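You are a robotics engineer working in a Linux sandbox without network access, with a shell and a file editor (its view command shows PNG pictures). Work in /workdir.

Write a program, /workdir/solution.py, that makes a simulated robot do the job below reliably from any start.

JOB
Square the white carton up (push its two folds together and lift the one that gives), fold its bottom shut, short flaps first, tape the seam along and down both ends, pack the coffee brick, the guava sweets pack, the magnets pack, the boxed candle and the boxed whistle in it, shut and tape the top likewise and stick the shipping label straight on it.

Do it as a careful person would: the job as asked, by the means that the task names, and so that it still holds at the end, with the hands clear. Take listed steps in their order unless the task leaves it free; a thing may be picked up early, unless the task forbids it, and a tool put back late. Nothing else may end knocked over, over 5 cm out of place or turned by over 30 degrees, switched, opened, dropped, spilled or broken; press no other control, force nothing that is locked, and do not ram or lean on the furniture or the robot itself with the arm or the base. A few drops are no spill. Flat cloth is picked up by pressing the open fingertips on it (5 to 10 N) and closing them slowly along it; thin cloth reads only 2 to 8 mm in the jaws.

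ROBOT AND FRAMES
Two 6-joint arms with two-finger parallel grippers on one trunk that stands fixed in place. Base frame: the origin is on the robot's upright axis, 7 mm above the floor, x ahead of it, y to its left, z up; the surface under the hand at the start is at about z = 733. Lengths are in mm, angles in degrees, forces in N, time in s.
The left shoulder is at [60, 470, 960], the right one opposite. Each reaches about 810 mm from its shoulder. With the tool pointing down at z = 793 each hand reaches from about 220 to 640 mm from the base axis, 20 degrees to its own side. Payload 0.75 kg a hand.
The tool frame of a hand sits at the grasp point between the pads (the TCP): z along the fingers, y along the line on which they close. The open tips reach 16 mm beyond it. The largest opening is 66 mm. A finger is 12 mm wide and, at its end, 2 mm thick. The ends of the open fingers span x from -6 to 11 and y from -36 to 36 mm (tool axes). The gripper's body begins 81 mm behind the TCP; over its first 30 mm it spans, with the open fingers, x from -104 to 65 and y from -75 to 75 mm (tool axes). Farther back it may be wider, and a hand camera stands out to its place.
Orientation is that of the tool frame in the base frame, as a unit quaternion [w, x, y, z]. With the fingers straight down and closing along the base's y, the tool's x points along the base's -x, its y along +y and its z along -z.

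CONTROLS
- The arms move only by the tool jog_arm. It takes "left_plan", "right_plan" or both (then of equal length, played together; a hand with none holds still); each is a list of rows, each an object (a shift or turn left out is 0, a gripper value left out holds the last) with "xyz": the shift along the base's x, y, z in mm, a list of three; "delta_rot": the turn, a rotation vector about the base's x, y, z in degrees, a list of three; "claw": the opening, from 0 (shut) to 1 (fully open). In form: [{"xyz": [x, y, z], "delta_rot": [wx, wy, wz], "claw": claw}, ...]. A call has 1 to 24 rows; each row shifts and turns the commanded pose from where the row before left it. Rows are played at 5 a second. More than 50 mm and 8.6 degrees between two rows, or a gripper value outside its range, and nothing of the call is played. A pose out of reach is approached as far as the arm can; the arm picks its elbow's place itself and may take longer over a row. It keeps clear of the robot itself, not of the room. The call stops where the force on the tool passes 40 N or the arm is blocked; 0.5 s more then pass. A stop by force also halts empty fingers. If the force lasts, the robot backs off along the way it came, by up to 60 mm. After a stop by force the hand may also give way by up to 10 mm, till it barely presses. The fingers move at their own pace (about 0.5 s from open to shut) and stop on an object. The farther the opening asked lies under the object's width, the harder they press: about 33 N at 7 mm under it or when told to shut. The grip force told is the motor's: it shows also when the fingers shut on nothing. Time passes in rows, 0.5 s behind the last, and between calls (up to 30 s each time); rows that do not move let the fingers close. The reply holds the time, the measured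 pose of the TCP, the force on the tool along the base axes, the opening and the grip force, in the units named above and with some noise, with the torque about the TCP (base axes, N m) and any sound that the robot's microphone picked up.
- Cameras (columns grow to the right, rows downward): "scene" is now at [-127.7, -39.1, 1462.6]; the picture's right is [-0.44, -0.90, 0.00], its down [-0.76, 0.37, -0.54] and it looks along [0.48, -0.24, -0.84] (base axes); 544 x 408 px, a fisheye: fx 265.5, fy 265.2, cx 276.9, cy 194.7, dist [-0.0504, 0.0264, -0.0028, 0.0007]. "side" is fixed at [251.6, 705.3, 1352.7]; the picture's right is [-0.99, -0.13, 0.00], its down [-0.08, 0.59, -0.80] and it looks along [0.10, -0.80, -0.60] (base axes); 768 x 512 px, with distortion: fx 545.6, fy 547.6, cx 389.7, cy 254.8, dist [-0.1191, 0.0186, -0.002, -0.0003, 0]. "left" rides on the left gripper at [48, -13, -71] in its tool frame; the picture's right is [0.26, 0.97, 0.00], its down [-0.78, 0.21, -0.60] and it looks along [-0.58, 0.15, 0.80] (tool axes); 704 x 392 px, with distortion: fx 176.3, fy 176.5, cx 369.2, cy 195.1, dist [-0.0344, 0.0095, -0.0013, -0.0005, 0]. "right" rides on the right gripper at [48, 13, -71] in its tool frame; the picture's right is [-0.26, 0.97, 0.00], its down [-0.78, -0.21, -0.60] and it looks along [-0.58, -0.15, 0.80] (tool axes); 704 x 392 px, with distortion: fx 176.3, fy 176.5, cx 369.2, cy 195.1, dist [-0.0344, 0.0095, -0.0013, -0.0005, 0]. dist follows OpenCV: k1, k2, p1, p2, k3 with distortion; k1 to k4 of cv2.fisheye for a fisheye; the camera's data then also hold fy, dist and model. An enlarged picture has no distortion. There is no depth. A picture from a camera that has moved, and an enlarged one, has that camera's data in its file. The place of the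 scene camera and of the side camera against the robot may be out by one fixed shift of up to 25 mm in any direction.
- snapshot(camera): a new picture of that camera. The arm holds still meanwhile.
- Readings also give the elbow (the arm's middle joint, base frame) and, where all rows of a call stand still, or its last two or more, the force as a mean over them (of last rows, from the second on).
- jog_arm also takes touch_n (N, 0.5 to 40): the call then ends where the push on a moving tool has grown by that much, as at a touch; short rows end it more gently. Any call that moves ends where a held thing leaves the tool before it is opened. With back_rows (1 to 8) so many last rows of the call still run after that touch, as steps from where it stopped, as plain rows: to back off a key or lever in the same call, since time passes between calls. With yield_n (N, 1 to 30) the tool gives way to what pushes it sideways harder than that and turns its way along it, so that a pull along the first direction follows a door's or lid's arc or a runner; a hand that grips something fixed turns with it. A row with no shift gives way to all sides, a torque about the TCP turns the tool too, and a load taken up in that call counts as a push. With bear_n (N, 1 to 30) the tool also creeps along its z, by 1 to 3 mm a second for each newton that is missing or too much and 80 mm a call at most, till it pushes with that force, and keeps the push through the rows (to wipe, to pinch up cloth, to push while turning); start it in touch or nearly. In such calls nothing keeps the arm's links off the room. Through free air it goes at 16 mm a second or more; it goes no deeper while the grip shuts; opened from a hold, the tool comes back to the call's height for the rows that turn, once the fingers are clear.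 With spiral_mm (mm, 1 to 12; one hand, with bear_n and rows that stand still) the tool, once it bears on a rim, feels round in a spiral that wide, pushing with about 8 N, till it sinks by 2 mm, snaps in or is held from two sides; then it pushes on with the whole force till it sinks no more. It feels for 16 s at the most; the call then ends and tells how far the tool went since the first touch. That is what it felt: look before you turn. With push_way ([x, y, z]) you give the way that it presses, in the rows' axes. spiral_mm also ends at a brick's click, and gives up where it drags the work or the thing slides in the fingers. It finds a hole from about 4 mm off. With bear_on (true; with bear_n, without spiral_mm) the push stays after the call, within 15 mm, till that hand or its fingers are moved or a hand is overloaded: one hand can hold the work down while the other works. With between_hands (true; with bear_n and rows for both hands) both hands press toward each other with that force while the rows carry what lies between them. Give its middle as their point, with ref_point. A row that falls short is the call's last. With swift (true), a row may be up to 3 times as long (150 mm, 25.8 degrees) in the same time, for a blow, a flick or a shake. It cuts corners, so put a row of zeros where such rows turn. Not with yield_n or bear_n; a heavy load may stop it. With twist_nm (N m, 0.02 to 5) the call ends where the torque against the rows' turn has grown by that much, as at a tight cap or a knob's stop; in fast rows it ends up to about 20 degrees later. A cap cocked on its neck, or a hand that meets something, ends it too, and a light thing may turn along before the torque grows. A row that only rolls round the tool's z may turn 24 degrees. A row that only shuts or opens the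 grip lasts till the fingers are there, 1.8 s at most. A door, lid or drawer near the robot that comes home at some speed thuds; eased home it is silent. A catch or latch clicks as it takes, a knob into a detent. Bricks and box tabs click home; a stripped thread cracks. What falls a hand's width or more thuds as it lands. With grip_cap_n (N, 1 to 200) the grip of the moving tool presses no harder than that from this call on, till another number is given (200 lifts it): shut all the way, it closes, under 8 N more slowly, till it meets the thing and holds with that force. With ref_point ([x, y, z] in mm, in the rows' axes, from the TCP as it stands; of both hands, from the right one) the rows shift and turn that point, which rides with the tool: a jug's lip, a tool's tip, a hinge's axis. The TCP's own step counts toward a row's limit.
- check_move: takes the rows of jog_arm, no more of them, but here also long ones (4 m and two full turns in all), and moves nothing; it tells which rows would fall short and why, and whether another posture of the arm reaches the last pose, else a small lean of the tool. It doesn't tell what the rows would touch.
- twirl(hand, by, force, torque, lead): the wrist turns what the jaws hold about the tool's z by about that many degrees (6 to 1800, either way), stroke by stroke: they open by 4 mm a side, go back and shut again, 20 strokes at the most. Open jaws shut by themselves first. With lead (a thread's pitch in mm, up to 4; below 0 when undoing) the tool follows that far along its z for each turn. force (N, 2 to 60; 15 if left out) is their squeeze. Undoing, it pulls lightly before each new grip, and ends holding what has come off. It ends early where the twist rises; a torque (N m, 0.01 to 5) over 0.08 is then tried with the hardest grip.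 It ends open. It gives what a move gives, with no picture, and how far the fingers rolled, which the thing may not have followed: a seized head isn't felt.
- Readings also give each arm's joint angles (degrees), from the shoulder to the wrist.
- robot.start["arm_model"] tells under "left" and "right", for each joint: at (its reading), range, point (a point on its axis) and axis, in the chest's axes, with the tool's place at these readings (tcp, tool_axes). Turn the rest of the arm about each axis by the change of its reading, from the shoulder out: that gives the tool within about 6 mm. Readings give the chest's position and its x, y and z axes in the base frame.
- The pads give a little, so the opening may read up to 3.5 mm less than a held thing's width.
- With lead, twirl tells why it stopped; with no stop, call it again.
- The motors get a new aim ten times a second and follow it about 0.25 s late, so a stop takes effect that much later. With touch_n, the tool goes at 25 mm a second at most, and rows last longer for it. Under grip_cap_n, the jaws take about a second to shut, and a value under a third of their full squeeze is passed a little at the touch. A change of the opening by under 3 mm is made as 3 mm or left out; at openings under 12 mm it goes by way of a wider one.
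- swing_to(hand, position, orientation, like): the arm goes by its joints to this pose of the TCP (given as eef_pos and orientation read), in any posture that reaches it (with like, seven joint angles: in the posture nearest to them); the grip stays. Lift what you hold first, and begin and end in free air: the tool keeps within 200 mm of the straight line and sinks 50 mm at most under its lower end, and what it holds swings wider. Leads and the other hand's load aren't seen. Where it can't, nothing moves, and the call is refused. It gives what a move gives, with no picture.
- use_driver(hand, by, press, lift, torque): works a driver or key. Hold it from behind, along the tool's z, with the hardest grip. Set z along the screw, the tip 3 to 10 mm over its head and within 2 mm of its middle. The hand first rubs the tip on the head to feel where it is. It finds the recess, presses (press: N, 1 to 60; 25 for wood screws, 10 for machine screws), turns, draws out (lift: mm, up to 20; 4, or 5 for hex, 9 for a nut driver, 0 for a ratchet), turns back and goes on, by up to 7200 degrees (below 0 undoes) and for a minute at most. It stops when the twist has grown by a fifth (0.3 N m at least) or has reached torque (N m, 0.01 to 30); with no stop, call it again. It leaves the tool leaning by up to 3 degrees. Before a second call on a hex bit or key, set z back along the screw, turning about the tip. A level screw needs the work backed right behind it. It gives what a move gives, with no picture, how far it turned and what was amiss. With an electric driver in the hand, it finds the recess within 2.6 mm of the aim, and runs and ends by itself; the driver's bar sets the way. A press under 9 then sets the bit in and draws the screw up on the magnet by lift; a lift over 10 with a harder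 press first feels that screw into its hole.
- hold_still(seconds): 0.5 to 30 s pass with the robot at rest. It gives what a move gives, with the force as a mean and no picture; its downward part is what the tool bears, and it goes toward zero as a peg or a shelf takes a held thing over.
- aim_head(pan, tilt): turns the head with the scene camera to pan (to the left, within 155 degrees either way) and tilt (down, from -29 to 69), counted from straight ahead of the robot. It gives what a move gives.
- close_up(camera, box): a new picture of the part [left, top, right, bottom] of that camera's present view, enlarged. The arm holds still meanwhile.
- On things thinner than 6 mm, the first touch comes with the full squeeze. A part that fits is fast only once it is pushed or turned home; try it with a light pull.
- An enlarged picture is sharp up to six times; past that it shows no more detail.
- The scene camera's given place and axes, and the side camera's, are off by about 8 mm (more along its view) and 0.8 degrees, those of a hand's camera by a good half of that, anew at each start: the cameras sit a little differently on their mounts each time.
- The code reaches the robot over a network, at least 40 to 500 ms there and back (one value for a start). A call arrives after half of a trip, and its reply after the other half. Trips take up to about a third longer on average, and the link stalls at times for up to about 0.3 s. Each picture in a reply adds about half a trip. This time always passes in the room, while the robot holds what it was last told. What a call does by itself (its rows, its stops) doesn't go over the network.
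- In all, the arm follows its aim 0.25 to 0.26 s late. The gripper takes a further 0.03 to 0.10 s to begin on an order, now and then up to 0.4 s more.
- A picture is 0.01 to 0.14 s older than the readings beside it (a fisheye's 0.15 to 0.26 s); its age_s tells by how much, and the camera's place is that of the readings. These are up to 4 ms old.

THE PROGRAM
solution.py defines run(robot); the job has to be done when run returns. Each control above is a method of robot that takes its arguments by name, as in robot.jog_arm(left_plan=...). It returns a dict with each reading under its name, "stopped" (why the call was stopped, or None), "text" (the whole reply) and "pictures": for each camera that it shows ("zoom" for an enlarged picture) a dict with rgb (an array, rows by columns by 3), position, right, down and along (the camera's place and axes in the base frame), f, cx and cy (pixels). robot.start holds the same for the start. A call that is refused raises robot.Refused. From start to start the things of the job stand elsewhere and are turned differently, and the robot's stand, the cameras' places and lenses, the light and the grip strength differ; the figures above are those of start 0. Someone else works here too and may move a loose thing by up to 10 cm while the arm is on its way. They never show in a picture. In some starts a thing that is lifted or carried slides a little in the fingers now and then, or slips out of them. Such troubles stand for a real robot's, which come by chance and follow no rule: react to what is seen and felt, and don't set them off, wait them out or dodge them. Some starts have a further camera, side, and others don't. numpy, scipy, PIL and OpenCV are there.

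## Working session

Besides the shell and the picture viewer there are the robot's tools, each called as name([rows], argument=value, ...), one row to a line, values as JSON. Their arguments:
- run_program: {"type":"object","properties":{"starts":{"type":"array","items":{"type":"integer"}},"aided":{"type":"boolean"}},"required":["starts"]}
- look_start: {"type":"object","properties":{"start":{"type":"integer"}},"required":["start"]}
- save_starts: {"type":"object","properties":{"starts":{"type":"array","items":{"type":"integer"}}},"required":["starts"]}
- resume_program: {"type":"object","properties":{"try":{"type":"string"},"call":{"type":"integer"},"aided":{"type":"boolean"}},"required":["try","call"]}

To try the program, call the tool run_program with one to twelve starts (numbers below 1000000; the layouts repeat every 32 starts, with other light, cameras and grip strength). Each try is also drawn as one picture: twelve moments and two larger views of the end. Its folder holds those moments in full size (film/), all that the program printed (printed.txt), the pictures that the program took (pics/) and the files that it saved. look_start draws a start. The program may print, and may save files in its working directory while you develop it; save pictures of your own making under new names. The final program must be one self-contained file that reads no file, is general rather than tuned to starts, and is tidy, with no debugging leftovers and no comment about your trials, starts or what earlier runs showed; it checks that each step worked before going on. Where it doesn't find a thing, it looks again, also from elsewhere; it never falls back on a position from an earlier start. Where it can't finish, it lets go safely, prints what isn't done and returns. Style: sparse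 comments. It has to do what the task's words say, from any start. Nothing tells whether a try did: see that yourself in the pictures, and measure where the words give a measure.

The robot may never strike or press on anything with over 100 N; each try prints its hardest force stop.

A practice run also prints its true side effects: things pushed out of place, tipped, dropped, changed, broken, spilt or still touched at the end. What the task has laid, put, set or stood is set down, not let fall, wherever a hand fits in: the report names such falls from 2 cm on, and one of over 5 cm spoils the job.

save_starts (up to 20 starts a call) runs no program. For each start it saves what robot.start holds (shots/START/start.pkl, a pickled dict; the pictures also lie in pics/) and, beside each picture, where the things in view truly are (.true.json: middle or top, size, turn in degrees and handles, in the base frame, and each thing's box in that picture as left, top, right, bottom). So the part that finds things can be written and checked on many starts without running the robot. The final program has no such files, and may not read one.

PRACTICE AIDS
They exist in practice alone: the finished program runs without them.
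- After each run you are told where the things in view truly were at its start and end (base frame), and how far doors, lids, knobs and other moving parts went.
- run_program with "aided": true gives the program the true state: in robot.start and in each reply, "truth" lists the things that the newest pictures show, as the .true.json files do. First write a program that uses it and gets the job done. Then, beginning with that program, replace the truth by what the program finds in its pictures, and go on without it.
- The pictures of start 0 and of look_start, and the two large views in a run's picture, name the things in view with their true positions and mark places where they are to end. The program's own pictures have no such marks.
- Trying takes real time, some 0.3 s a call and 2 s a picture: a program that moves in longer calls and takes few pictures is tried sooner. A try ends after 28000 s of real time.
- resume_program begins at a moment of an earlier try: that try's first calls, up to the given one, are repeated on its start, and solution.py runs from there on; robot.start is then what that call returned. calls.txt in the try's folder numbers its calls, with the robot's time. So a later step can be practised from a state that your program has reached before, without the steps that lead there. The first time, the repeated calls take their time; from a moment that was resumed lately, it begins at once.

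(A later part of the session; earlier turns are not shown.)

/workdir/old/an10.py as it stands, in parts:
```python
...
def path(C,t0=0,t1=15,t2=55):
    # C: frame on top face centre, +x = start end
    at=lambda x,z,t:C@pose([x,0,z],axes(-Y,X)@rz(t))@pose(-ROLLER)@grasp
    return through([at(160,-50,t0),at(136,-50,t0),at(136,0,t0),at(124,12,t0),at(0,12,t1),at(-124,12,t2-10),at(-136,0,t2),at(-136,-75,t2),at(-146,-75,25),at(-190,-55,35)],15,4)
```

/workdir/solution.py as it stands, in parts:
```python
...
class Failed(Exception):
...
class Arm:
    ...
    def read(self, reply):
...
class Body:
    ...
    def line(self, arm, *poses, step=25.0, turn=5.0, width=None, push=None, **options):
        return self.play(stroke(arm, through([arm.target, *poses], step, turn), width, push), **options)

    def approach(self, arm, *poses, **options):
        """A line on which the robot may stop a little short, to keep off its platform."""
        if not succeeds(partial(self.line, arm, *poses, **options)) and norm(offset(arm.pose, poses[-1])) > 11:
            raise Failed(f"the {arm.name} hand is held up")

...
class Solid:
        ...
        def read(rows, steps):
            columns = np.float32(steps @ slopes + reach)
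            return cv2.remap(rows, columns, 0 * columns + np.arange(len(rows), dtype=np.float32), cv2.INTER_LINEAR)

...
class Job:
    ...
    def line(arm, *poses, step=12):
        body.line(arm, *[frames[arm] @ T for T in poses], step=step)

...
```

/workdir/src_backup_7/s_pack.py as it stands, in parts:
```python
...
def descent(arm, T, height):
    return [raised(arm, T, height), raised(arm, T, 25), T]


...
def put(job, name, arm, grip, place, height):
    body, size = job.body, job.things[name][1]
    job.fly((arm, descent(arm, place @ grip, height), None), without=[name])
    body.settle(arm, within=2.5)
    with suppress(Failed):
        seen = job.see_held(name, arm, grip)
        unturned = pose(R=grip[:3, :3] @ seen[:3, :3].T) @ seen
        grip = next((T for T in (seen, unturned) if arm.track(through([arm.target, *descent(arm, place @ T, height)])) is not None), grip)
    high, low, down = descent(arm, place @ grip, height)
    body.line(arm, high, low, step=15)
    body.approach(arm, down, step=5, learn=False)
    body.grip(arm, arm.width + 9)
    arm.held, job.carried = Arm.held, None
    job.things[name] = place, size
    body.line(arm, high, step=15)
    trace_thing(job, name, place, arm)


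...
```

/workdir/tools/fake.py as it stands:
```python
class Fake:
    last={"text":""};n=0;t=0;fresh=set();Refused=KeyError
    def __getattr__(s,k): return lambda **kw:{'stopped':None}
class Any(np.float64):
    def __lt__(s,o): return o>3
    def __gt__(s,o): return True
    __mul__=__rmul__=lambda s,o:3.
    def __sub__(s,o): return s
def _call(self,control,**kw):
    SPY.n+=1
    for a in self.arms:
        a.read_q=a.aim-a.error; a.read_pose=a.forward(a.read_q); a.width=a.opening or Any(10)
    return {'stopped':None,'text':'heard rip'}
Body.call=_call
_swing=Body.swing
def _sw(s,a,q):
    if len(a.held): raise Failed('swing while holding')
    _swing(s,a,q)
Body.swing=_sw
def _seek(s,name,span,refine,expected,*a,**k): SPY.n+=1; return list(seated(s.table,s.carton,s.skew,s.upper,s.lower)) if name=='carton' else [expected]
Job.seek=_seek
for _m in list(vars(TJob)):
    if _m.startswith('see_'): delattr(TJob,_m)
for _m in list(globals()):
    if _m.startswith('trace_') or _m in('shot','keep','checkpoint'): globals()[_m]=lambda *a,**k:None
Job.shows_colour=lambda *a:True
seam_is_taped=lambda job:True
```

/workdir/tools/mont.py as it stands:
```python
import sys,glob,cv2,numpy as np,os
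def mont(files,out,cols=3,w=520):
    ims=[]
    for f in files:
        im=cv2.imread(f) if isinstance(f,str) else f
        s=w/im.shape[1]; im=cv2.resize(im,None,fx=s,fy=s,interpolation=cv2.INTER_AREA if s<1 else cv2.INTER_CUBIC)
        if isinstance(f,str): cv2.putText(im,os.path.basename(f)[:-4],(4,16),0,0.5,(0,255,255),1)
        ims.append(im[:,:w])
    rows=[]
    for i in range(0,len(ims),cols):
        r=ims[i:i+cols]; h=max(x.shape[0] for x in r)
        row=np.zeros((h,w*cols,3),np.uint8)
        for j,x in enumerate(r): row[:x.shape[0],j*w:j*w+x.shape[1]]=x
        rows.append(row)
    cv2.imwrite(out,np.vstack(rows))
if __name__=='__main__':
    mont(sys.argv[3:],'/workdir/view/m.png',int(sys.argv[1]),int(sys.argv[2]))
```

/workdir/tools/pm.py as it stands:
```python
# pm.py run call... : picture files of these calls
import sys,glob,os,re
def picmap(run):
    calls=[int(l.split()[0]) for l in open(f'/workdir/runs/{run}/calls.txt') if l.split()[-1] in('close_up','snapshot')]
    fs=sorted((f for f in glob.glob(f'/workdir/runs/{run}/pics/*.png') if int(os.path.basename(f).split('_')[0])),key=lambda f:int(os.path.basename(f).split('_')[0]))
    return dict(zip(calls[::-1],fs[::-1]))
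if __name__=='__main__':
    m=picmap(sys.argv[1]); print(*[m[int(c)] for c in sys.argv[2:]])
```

View /workdir/view/ends.png

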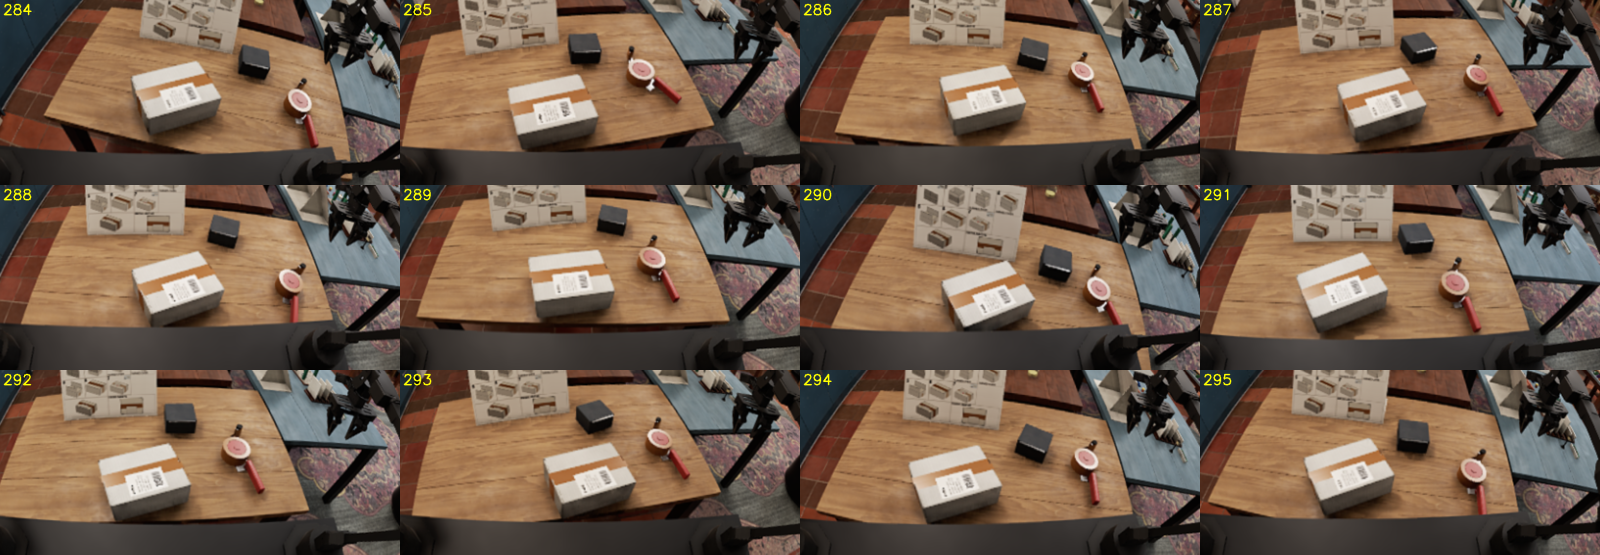

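View /workdir/view/tape.png

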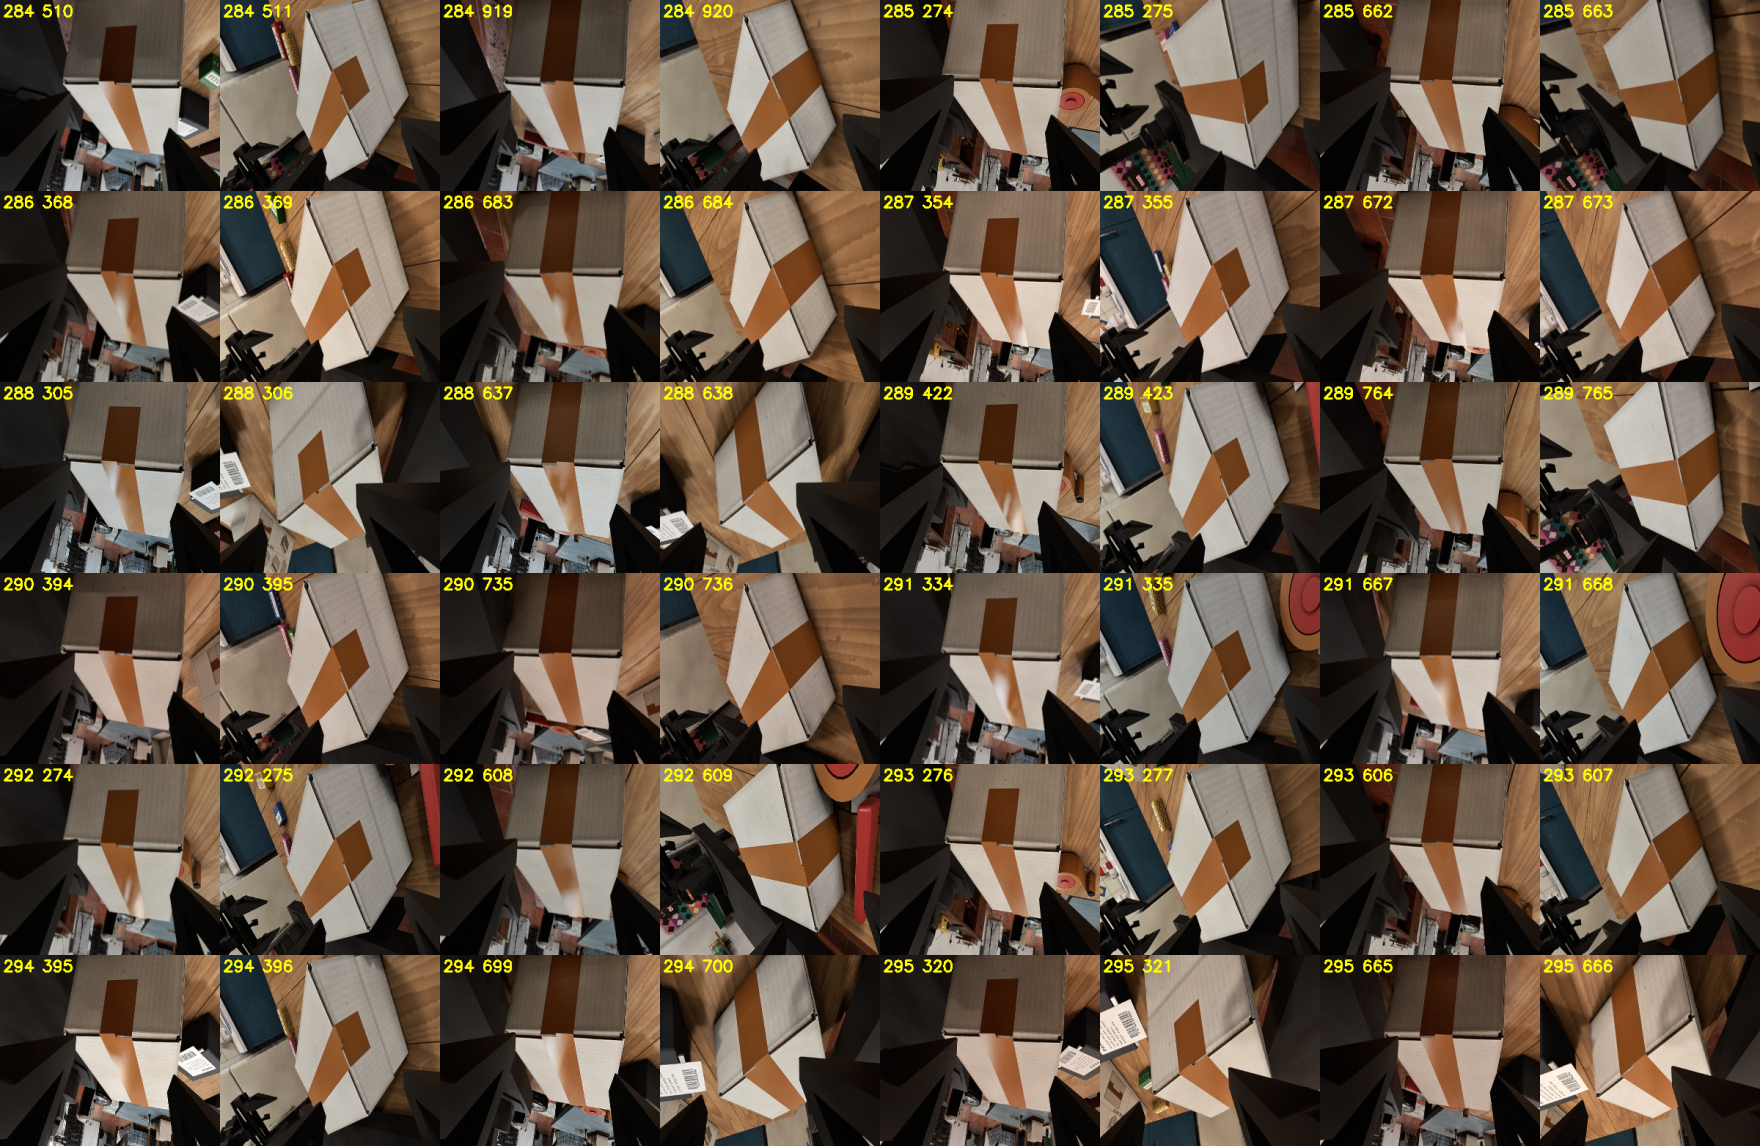

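View /workdir/view/m.png

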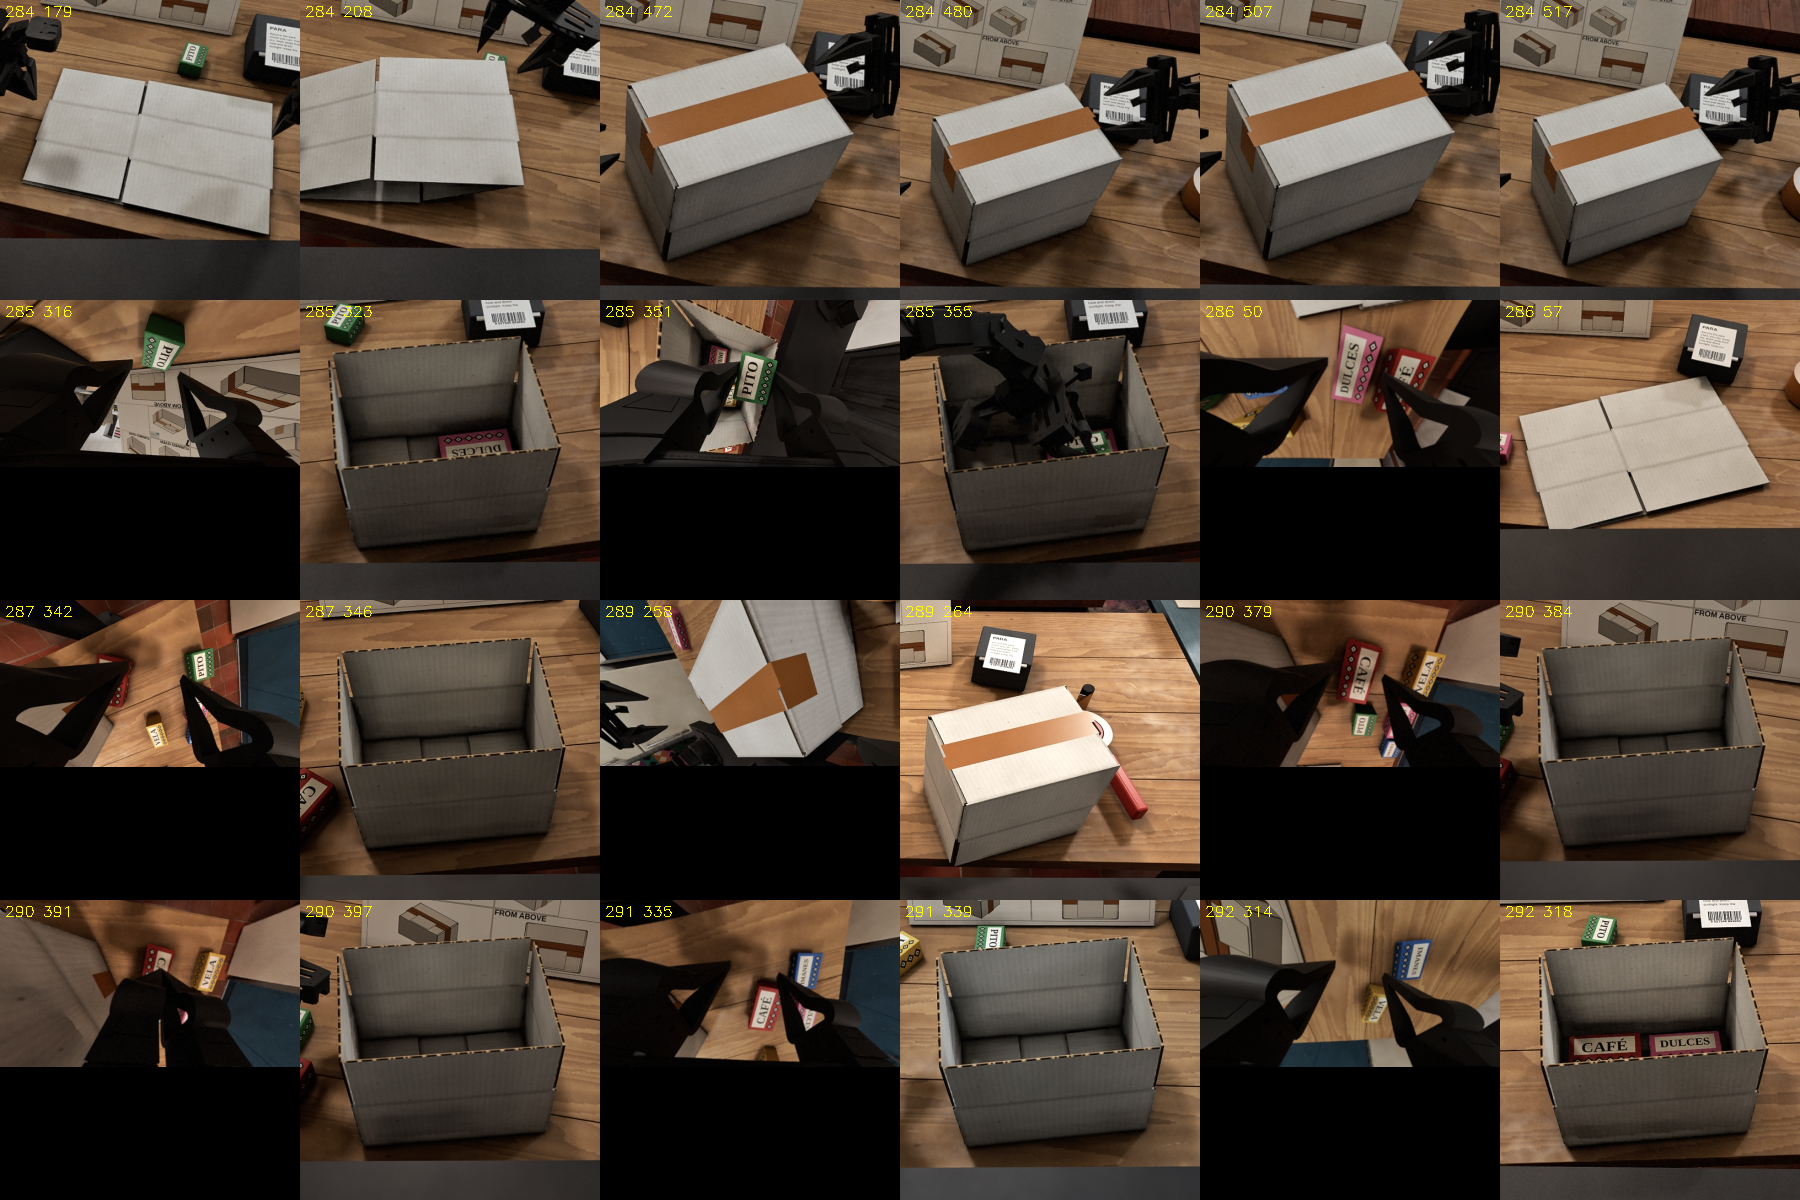

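```bash
cd /workdir; cat > tools/inside.py <<'E'
# inside.py run : the last hand close-ups into the carton
import sys,glob,json,os,numpy as np
sys.path.insert(0,'/workdir/tools')
from pm import picmap
def inside(r):
    m=dict(sorted(picmap(r).items())); out=[]
    for c,f in m.items():
        if 'zoom' in f and c-1 in m and 'zoom' in m[c-1]:
            j,i=[json.load(open(m[k][:-3]+'json')) for k in (c,c-1)]
            if j['position'][0]>200 and j['position'][2]>980 and i['position'][0]<0 and c+1 not in m: out.append(f)
    return out
if __name__=='__main__':
    for r in sys.argv[1:]: print(*inside(r)[-2:])
E
python3 tools/mont.py 4 400 $(python3 tools/pm.py 147_start290 378 384 390 391) $(python3 tools/pm.py 147_start285 350 351 355) $(python3 tools/pm.py 147_start290 397) $(python3 tools/inside.py 147_start293 147_start294); sed -n '350,385p' runs/147_start285/calls.txt | awk '{printf "%s:%s:%s ", $1,$2,substr($4,1,1)} END{print ""}'
```

```text
350:667.5:c 351:667.6:s 352:671.1:j 353:672.1:j 354:673.6:h 355:673.8:c 356:680.9:j 357:686.2:j 358:691.6:j 359:694.0:j 360:695.1:j 361:696.1:j 362:697.0:j 363:698.0:j 364:698.1:c 365:698.2:s 366:700.1:j 367:701.9:j 368:703.5:j 369:705.3:j 370:710.7:j 371:712.5:j 372:712.6:c 373:713.9:c 374:714.0:c 375:714.2:c 376:714.8:c 377:715.3:c 378:722.1:j 379:722.2:c 380:722.3:s 381:723.9:j 382:723.9:c 383:724.0:s 384:726.4:j 385:728.2:j 
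```

View /workdir/view/m.png

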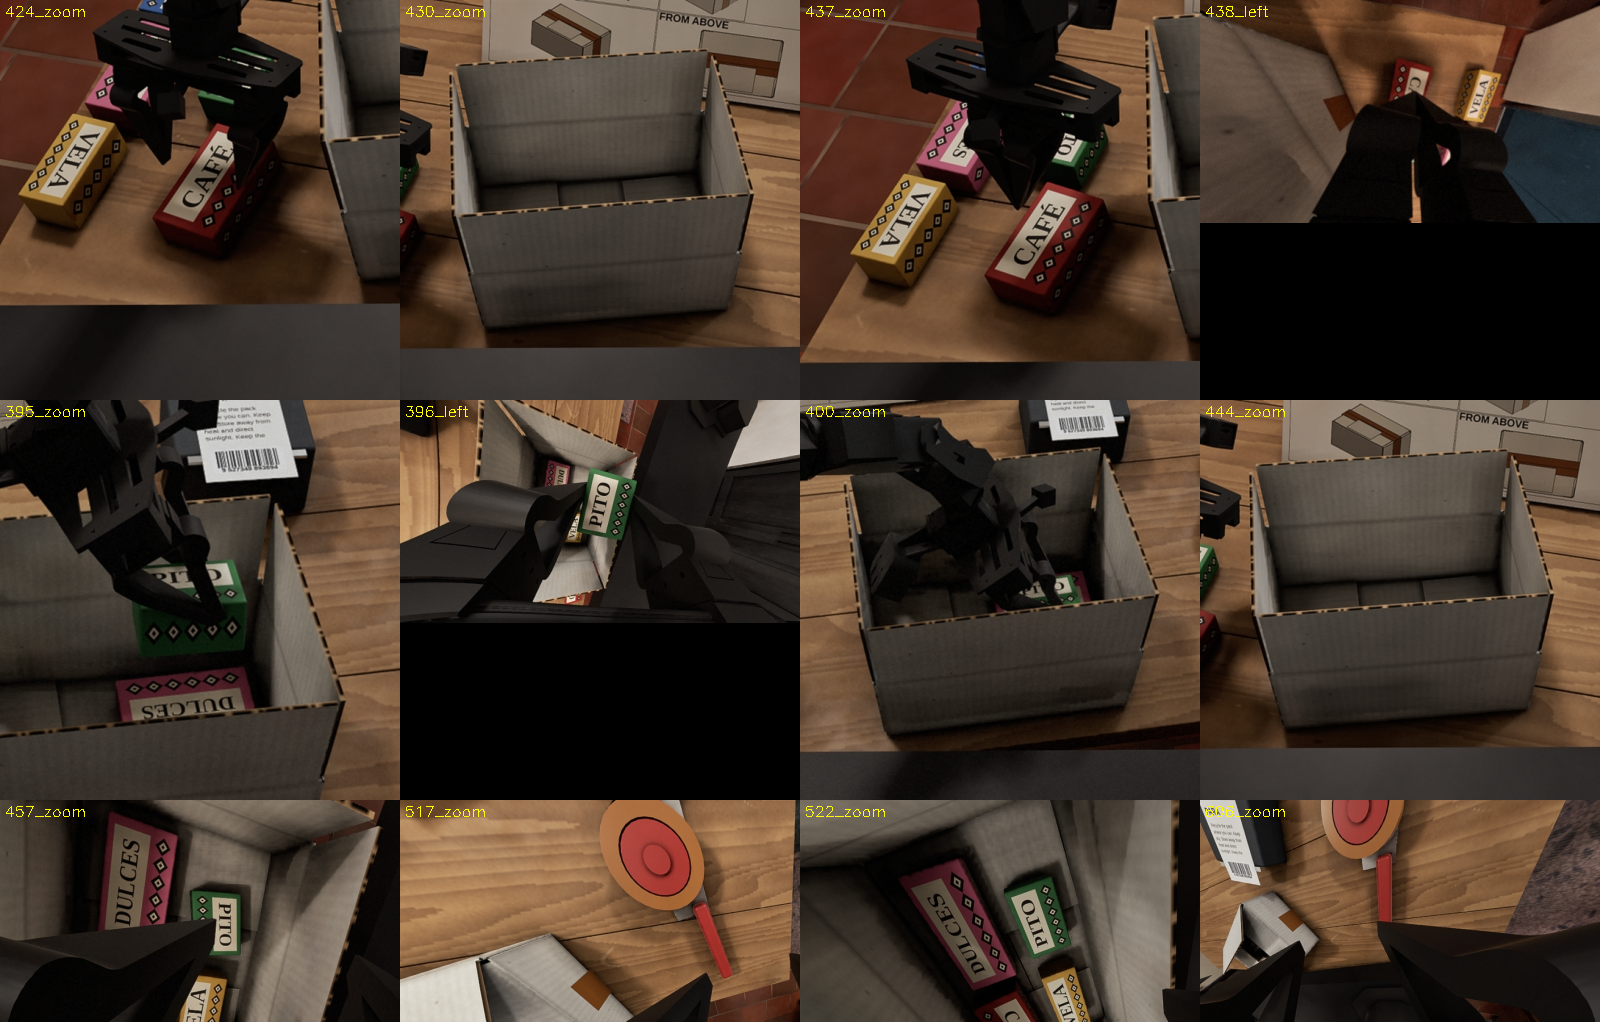

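```bash
cd /workdir && python3 - <<'E'
f='src/s_pack.py'; s=open(f).read()
a='''    body.line(arm, high, low, step=15)
    body.approach(arm, down, step=5, learn=False)
'''
b='''    if arm.width < 6:
        raise Failed(f"the {name} has left the fingers")
'''
assert s.count(a)==1
s=s.replace("    high, low, down = descent(arm, place @ grip, height)\n",b+"    high, low, down = descent(arm, place @ grip, height)\n")
open(f,'w').write(s)
E
python3 tools/final.py && cp solution.py final_v8.py && diff final_v7.py final_v8.py; timeout 200 python3 tools/dryall.py 3 9; echo; sed -n 1,12p tools/fake.py | grep -n "__lt__"; ls runs/147_start293/pics | grep png | awk -F_ '$1>457 && $1<485' | tr '\n' ' '; echo; ls runs/147_start294/pics | grep png | awk -F_ '$1>522 && $1<550' | tr '\n' ' '
```

```text
2937 lines
2520a2521,2522
>     if arm.width < 6:
>         raise Failed(f"the {name} has left the fingers")
3: 12c FAIL room: Failed('the magnets pack has left the fingers') <genexpr>:262>move_aside:235>put:123; 9: 11c FAIL room: Failed('the boxed whistle has left the fingers') <genexpr>:262>move_aside:235>put:123; 
5:    def __lt__(s,o): return o>3
460_zoom.png 466_zoom.png 469_zoom.png 472_zoom.png 477_zoom.png 484_zoom.png 
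525_zoom.png 526_left.png 532_zoom.png 533_left.png 537_zoom.png 541_zoom.png 542_left.png 547_zoom.png 548_left.png 
```

```bash
cd /workdir && sed -i 's/return o>3$/return o>3 and o!=6/' tools/fake.py && timeout 200 python3 tools/dryall.py 3 9; echo; python3 - <<'E'
import sys,glob,os
sys.path.insert(0,'tools')
from inside import inside
from mont import mont
from pm import picmap
fs=[]
for r in ('147_start293','147_start294'):
    z=inside(r); print(r,[os.path.basename(f) for f in z])
a=inside('147_start293')[-4:-2]
mont(a+['runs/147_start293/pics/460_zoom.png','runs/147_start293/pics/466_zoom.png']+sorted(glob.glob('runs/147_start294/pics/54[178]_*.png'))+sorted(glob.glob('runs/147_start294/pics/55*.png'))[:1],'view/m.png',4,400)
E
```

```text
3: 466c; 9: 516c; 
147_start293 ['171_zoom.png', '330_zoom.png', '356_zoom.png', '382_zoom.png', '457_zoom.png', '517_zoom.png']
147_start294 ['302_zoom.png', '446_zoom.png', '475_zoom.png', '499_zoom.png', '522_zoom.png', '606_zoom.png']
```

View /workdir/view/m.png

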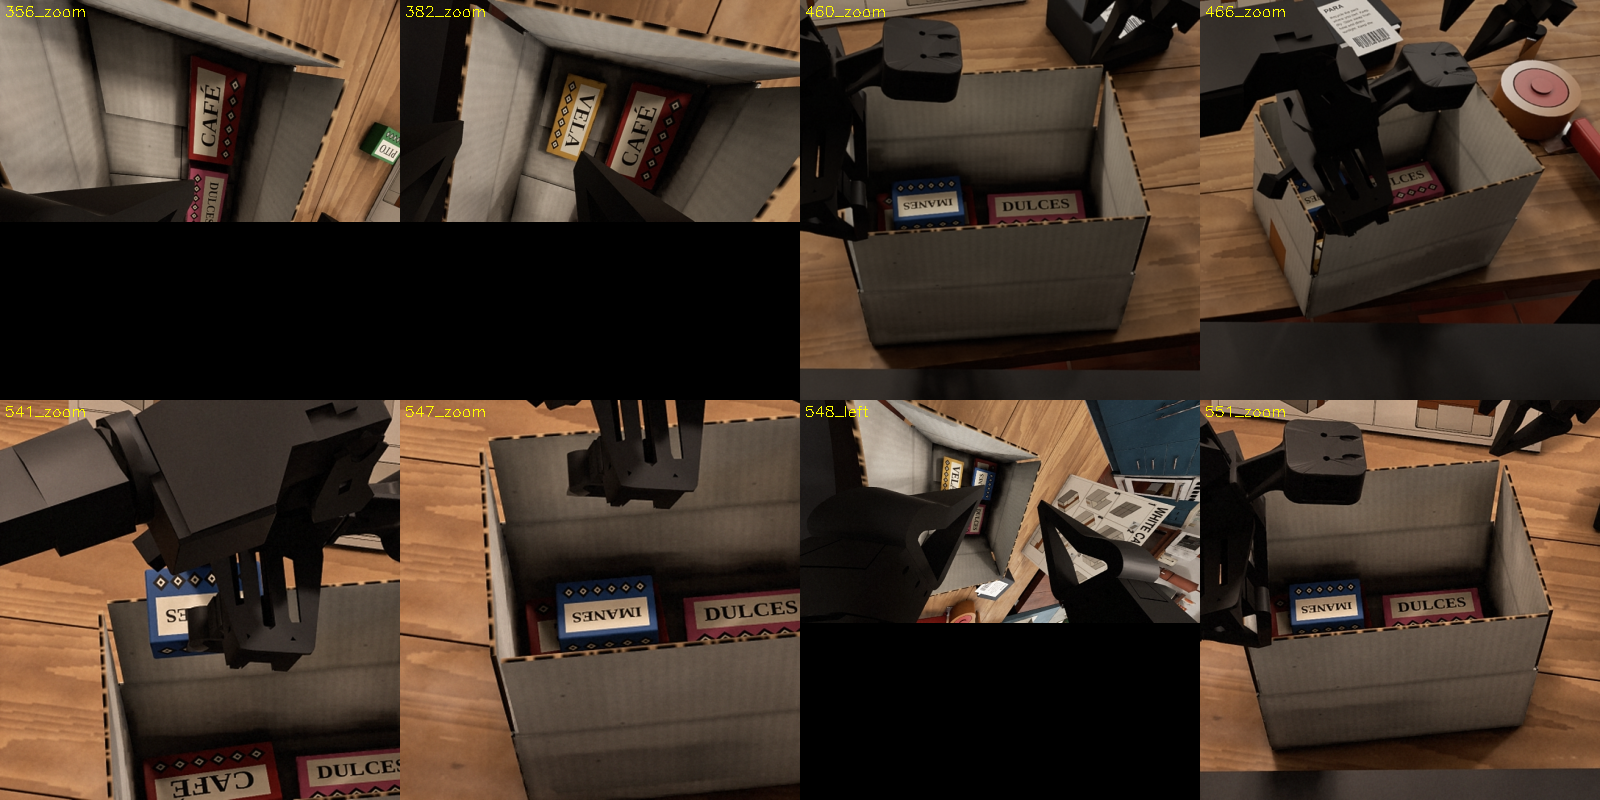

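```bash
cd /workdir && cmp solution.py final_v8.py && cp -r src src_backup_8
```

```text
(no output)
```

run_program(starts=[296,297,298,299,300,301,302,303,304,305,306,307])

```text
start 296: the program ran to its end; ended at 2056 s after 1029 calls; force stops 2, the hardest at 40 N; side effects: none; picture: runs/148_start296/film.png
truly, at the start (base frame, mm): coffee brick middle [373.0, 130.0, 758.0], turned 120.0 degrees; white carton inside top [342.0, -72.0, 829.0], turned -113.0 degrees; guava sweets pack middle [550.0, 207.0, 755.0], turned -16.0 degrees; magnets pack middle [652.0, -105.0, 752.0], turned 58.0 degrees; boxed candle middle [672.0, 167.0, 759.0], turned 29.0 degrees; boxed whistle middle [554.0, 35.0, 757.0], turned 74.0 degrees; shipping label middle [616.0, -365.0, 815.0], turned -108.0 degrees; white carton left bottom flap middle [314.0, -22.0, 749.0], turned to 0.0 degrees (shut 90.0, open 0.0); white carton left wall middle [397.0, -56.0, 749.0], turned to 2.0 degrees (shut 90.0, open 0.0); white carton front bottom flap middle [297.0, -53.0, 742.0], turned to 0.0 degrees (shut 90.0, open 0.0); white carton back wall middle [318.0, -246.0, 752.0], turned to 178.0 degrees (shut 90.0, open 0.0); white carton back bottom flap middle [231.0, -210.0, 752.0], turned to 0.0 degrees (shut 90.0, open 0.0); white carton front top flap middle [470.0, -125.0, 742.0], turned to 0.0 degrees (shut 90.0, open 0.0); white carton right wall middle [304.0, -278.0, 745.0], turned to 2.0 degrees (shut 90.0, open 0.0); white carton left top flap middle [480.0, -91.0, 749.0], turned to 0.0 degrees (shut 90.0, open 0.0); white carton right bottom flap middle [221.0, -244.0, 745.0], turned to -0.0 degrees (shut 90.0, open 0.0)
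truly, at the end (base frame, mm): white carton middle [485.0, -50.0, 792.0], turned -74.0 degrees; coffee brick middle [418.0, -15.0, 765.0], turned -75.0 degrees; white carton inside top [402.0, -74.0, 748.0], turned -74.0 degrees; guava sweets pack middle [450.0, -118.0, 762.0], turned -73.0 degrees; magnets pack middle [420.0, -15.0, 795.0], turned -73.0 degrees; boxed candle middle [349.0, -35.0, 766.0], turned -74.0 degrees; boxed whistle middle [380.0, -128.0, 764.0], turned 117.0 degrees; shipping label middle [369.0, -88.0, 846.0], turned 16.0 degrees; red tape gun middle [376.0, -512.0, 769.0], turned -16.0 degrees; white carton right top flap middle [424.0, -153.0, 839.0], turned to 89.9 degrees (shut 90.0, open 0.0)
truly, parts that move: white carton left bottom flap turns from 90 (shut) to 0 (open) degrees: 0 at the start, 0 to 94.8 on the way, 89.7 at the end; white carton left wall turns from 90 (shut) to 0 (open) degrees: 2 at the start, 2 to 97.1 on the way, 87.7 at the end; white carton front bottom flap turns from 90 (shut) to 0 (open) degrees: 0 at the start, -1.7 to 90.3 on the way, 90 at the end; white carton back wall turns from 90 (shut) to 0 (open) degrees: 178 at the start, 82.9 to 178 on the way, 92.3 at the end; white carton back bottom flap turns from 90 (shut) to 0 (open) degrees: 0 at the start, -1.4 to 90.3 on the way, 90 at the end; white carton front top flap turns from 90 (shut) to 0 (open) degrees: 0 at the start, -1.3 to 90.3 on the way, 90.1 at the end; white carton right wall turns from 90 (shut) to 0 (open) degrees: 2 at the start, 2 to 97.1 on the way, 87.7 at the end; white carton left top flap turns from 90 (shut) to 0 (open) degrees: 0 at the start, 0 to 94.8 on the way, 89.9 at the end

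start 297: the program ran to its end; ended at 1356 s after 668 calls; force stops 0; side effects: none; picture: runs/148_start297/film.png
truly, at the start (base frame, mm): white carton middle [329.0, -108.0, 743.0], turned -70.0 degrees; coffee brick middle [248.0, 98.0, 759.0], turned -83.0 degrees; white carton inside top [287.0, -124.0, 829.0], turned -70.0 degrees; guava sweets pack middle [362.0, 123.0, 756.0], turned 88.0 degrees; magnets pack middle [347.0, 266.0, 753.0], turned -8.0 degrees; boxed candle middle [502.0, 135.0, 760.0], turned -149.0 degrees; boxed whistle middle [558.0, -18.0, 758.0], turned -110.0 degrees; shipping label middle [681.0, -309.0, 816.0], turned -70.0 degrees; white carton left wall middle [317.0, -75.0, 750.0], turned to 2.0 degrees (shut 90.0, open 0.0); white carton left bottom flap middle [233.0, -107.0, 750.0], turned to 0.0 degrees (shut 90.0, open 0.0); white carton front bottom flap middle [241.0, -141.0, 743.0], turned to 0.0 degrees (shut 90.0, open 0.0); white carton back wall middle [388.0, -268.0, 753.0], turned to 178.0 degrees (shut 90.0, open 0.0); white carton left top flap middle [401.0, -44.0, 750.0], turned to 0.0 degrees (shut 90.0, open 0.0); white carton back bottom flap middle [300.0, -300.0, 753.0], turned to 0.0 degrees (shut 90.0, open 0.0); white carton front top flap middle [417.0, -76.0, 743.0], turned to 0.0 degrees (shut 90.0, open 0.0); white carton back top flap middle [476.0, -235.0, 753.0], turned to 0.0 degrees (shut 90.0, open 0.0)
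truly, at the end (base frame, mm): white carton middle [455.0, -56.0, 793.0], turned -73.0 degrees; coffee brick middle [390.0, -20.0, 766.0], turned -71.0 degrees; white carton inside top [372.0, -82.0, 749.0], turned -73.0 degrees; guava sweets pack middle [424.0, -127.0, 763.0], turned 107.0 degrees; magnets pack middle [391.0, -23.0, 796.0], turned -73.0 degrees; boxed candle middle [322.0, -43.0, 767.0], turned 106.0 degrees; boxed whistle middle [354.0, -135.0, 765.0], turned 115.0 degrees; shipping label middle [333.0, -98.0, 846.0], turned 16.0 degrees; white carton right top flap middle [395.0, -160.0, 840.0], turned to 89.9 degrees (shut 90.0, open 0.0); white carton right wall middle [409.0, -201.0, 793.0], turned to 88.3 degrees (shut 90.0, open 0.0); red tape gun middle [570.0, -523.0, 770.0], turned 23.0 degrees
truly, parts that move: white carton left wall turns from 90 (shut) to 0 (open) degrees: 2 at the start, 2 to 95.5 on the way, 88.3 at the end; white carton left bottom flap turns from 90 (shut) to 0 (open) degrees: 0 at the start, 0 to 95.3 on the way, 89.7 at the end; white carton front bottom flap turns from 90 (shut) to 0 (open) degrees: 0 at the start, -2.7 to 90.2 on the way, 90 at the end; white carton back wall turns from 90 (shut) to 0 (open) degrees: 178 at the start, 84.5 to 178 on the way, 91.7 at the end; white carton left top flap turns from 90 (shut) to 0 (open) degrees: 0 at the start, 0 to 90.7 on the way, 89.9 at the end; white carton back bottom flap turns from 90 (shut) to 0 (open) degrees: 0 at the start, -1.1 to 90.3 on the way, 90 at the end; white carton front top flap turns from 90 (shut) to 0 (open) degrees: 0 at the start, -2.2 to 90.3 on the way, 90.1 at the end; white carton back top flap turns from 90 (shut) to 0 (open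) degrees: 0 at the start, -0.3 to 90.3 on the way, 90.2 at the end

start 298: the program ran to its end; ended at 1504 s after 672 calls; force stops 0; side effects: none; picture: runs/148_start298/film.png
truly, at the start (base frame, mm): white carton middle [303.0, 73.0, 735.0], turned -64.0 degrees; coffee brick middle [242.0, 323.0, 751.0], turned -76.0 degrees; white carton inside top [263.0, 54.0, 822.0], turned -64.0 degrees; guava sweets pack middle [359.0, 272.0, 748.0], turned -9.0 degrees; magnets pack middle [571.0, 12.0, 745.0], turned 57.0 degrees; boxed candle middle [523.0, 151.0, 752.0], turned -161.0 degrees; boxed whistle middle [524.0, 296.0, 750.0], turned 56.0 degrees; shipping label middle [599.0, -163.0, 808.0], turned -122.0 degrees; white carton back wall middle [377.0, -80.0, 745.0], turned to 178.0 degrees (shut 90.0, open 0.0); white carton back bottom flap middle [293.0, -121.0, 745.0], turned to 0.0 degrees (shut 90.0, open 0.0); white carton back top flap middle [462.0, -39.0, 745.0], turned to 0.0 degrees (shut 90.0, open 0.0); white carton left wall middle [288.0, 105.0, 742.0], turned to 2.0 degrees (shut 90.0, open 0.0); white carton front bottom flap middle [218.0, 32.0, 735.0], turned to 0.0 degrees (shut 90.0, open 0.0); white carton front top flap middle [387.0, 114.0, 735.0], turned to 0.0 degrees (shut 90.0, open 0.0); white carton left bottom flap middle [207.0, 66.0, 742.0], turned to 0.0 degrees (shut 90.0, open 0.0); white carton left top flap middle [368.0, 144.0, 742.0], turned to 0.0 degrees (shut 90.0, open 0.0)
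truly, at the end (base frame, mm): white carton middle [432.0, 137.0, 785.0], turned -70.0 degrees; coffee brick middle [373.0, 170.0, 758.0], turned 110.0 degrees; white carton inside top [350.0, 108.0, 741.0], turned -70.0 degrees; guava sweets pack middle [408.0, 65.0, 755.0], turned -72.0 degrees; magnets pack middle [364.0, 169.0, 788.0], turned 111.0 degrees; boxed candle middle [296.0, 147.0, 759.0], turned 102.0 degrees; boxed whistle middle [334.0, 61.0, 757.0], turned 117.0 degrees; shipping label middle [321.0, 93.0, 838.0], turned 20.0 degrees; white carton left top flap middle [326.0, 179.0, 832.0], turned to 90.0 degrees (shut 90.0, open 0.0); white carton left wall middle [310.0, 219.0, 785.0], turned to 87.8 degrees (shut 90.0, open 0.0); red tape gun middle [496.0, -341.0, 762.0], turned 1.0 degrees
truly, parts that move: white carton back wall turns from 90 (shut) to 0 (open) degrees: 178 at the start, 82.3 to 178 on the way, 92.2 at the end; white carton back bottom flap turns from 90 (shut) to 0 (open) degrees: 0 at the start, -1 to 90.3 on the way, 90 at the end; white carton back top flap turns from 90 (shut) to 0 (open) degrees: 0 at the start, -1.1 to 90.3 on the way, 90.3 at the end; white carton left wall turns from 90 (shut) to 0 (open) degrees: 2 at the start, 2 to 97.7 on the way, 87.8 at the end; white carton front bottom flap turns from 90 (shut) to 0 (open) degrees: 0 at the start, -1.8 to 90.3 on the way, 90 at the end; white carton front top flap turns from 90 (shut) to 0 (open) degrees: 0 at the start, -2.2 to 90.3 on the way, 90.1 at the end; white carton left bottom flap turns from 90 (shut) to 0 (open) degrees: 0 at the start, 0 to 95.7 on the way, 89.7 at the end; white carton left top flap turns from 90 (shut) to 0 (open) degrees: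 0 at the start, 0 to 95.3 on the way, 90 at the end

start 299: the program ran to its end; ended at 1454 s after 710 calls; force stops 0; side effects: none; picture: runs/148_start299/film.png
truly, at the start (base frame, mm): white carton middle [361.0, -50.0, 751.0], turned -87.0 degrees; coffee brick middle [264.0, 232.0, 767.0], turned 108.0 degrees; white carton inside top [317.0, -52.0, 838.0], turned -87.0 degrees; guava sweets pack middle [381.0, 145.0, 764.0], turned -125.0 degrees; magnets pack middle [593.0, -33.0, 761.0], turned 29.0 degrees; boxed candle middle [530.0, 261.0, 768.0], turned -11.0 degrees; boxed whistle middle [581.0, -148.0, 766.0], turned -122.0 degrees; shipping label middle [586.0, -265.0, 824.0], turned -87.0 degrees; white carton back bottom flap middle [275.0, -224.0, 761.0], turned to 0.0 degrees (shut 90.0, open 0.0); white carton back wall middle [369.0, -220.0, 761.0], turned to 178.0 degrees (shut 90.0, open 0.0); white carton front bottom flap middle [267.0, -54.0, 751.0], turned to 0.0 degrees (shut 90.0, open 0.0); white carton left bottom flap middle [270.0, -19.0, 758.0], turned to 0.0 degrees (shut 90.0, open 0.0); white carton back top flap middle [463.0, -215.0, 761.0], turned to 0.0 degrees (shut 90.0, open 0.0); white carton left wall middle [360.0, -15.0, 758.0], turned to 2.0 degrees (shut 90.0, open 0.0); white carton front top flap middle [455.0, -46.0, 751.0], turned to 0.0 degrees (shut 90.0, open 0.0); white carton left top flap middle [449.0, -11.0, 758.0], turned to 0.0 degrees (shut 90.0, open 0.0)
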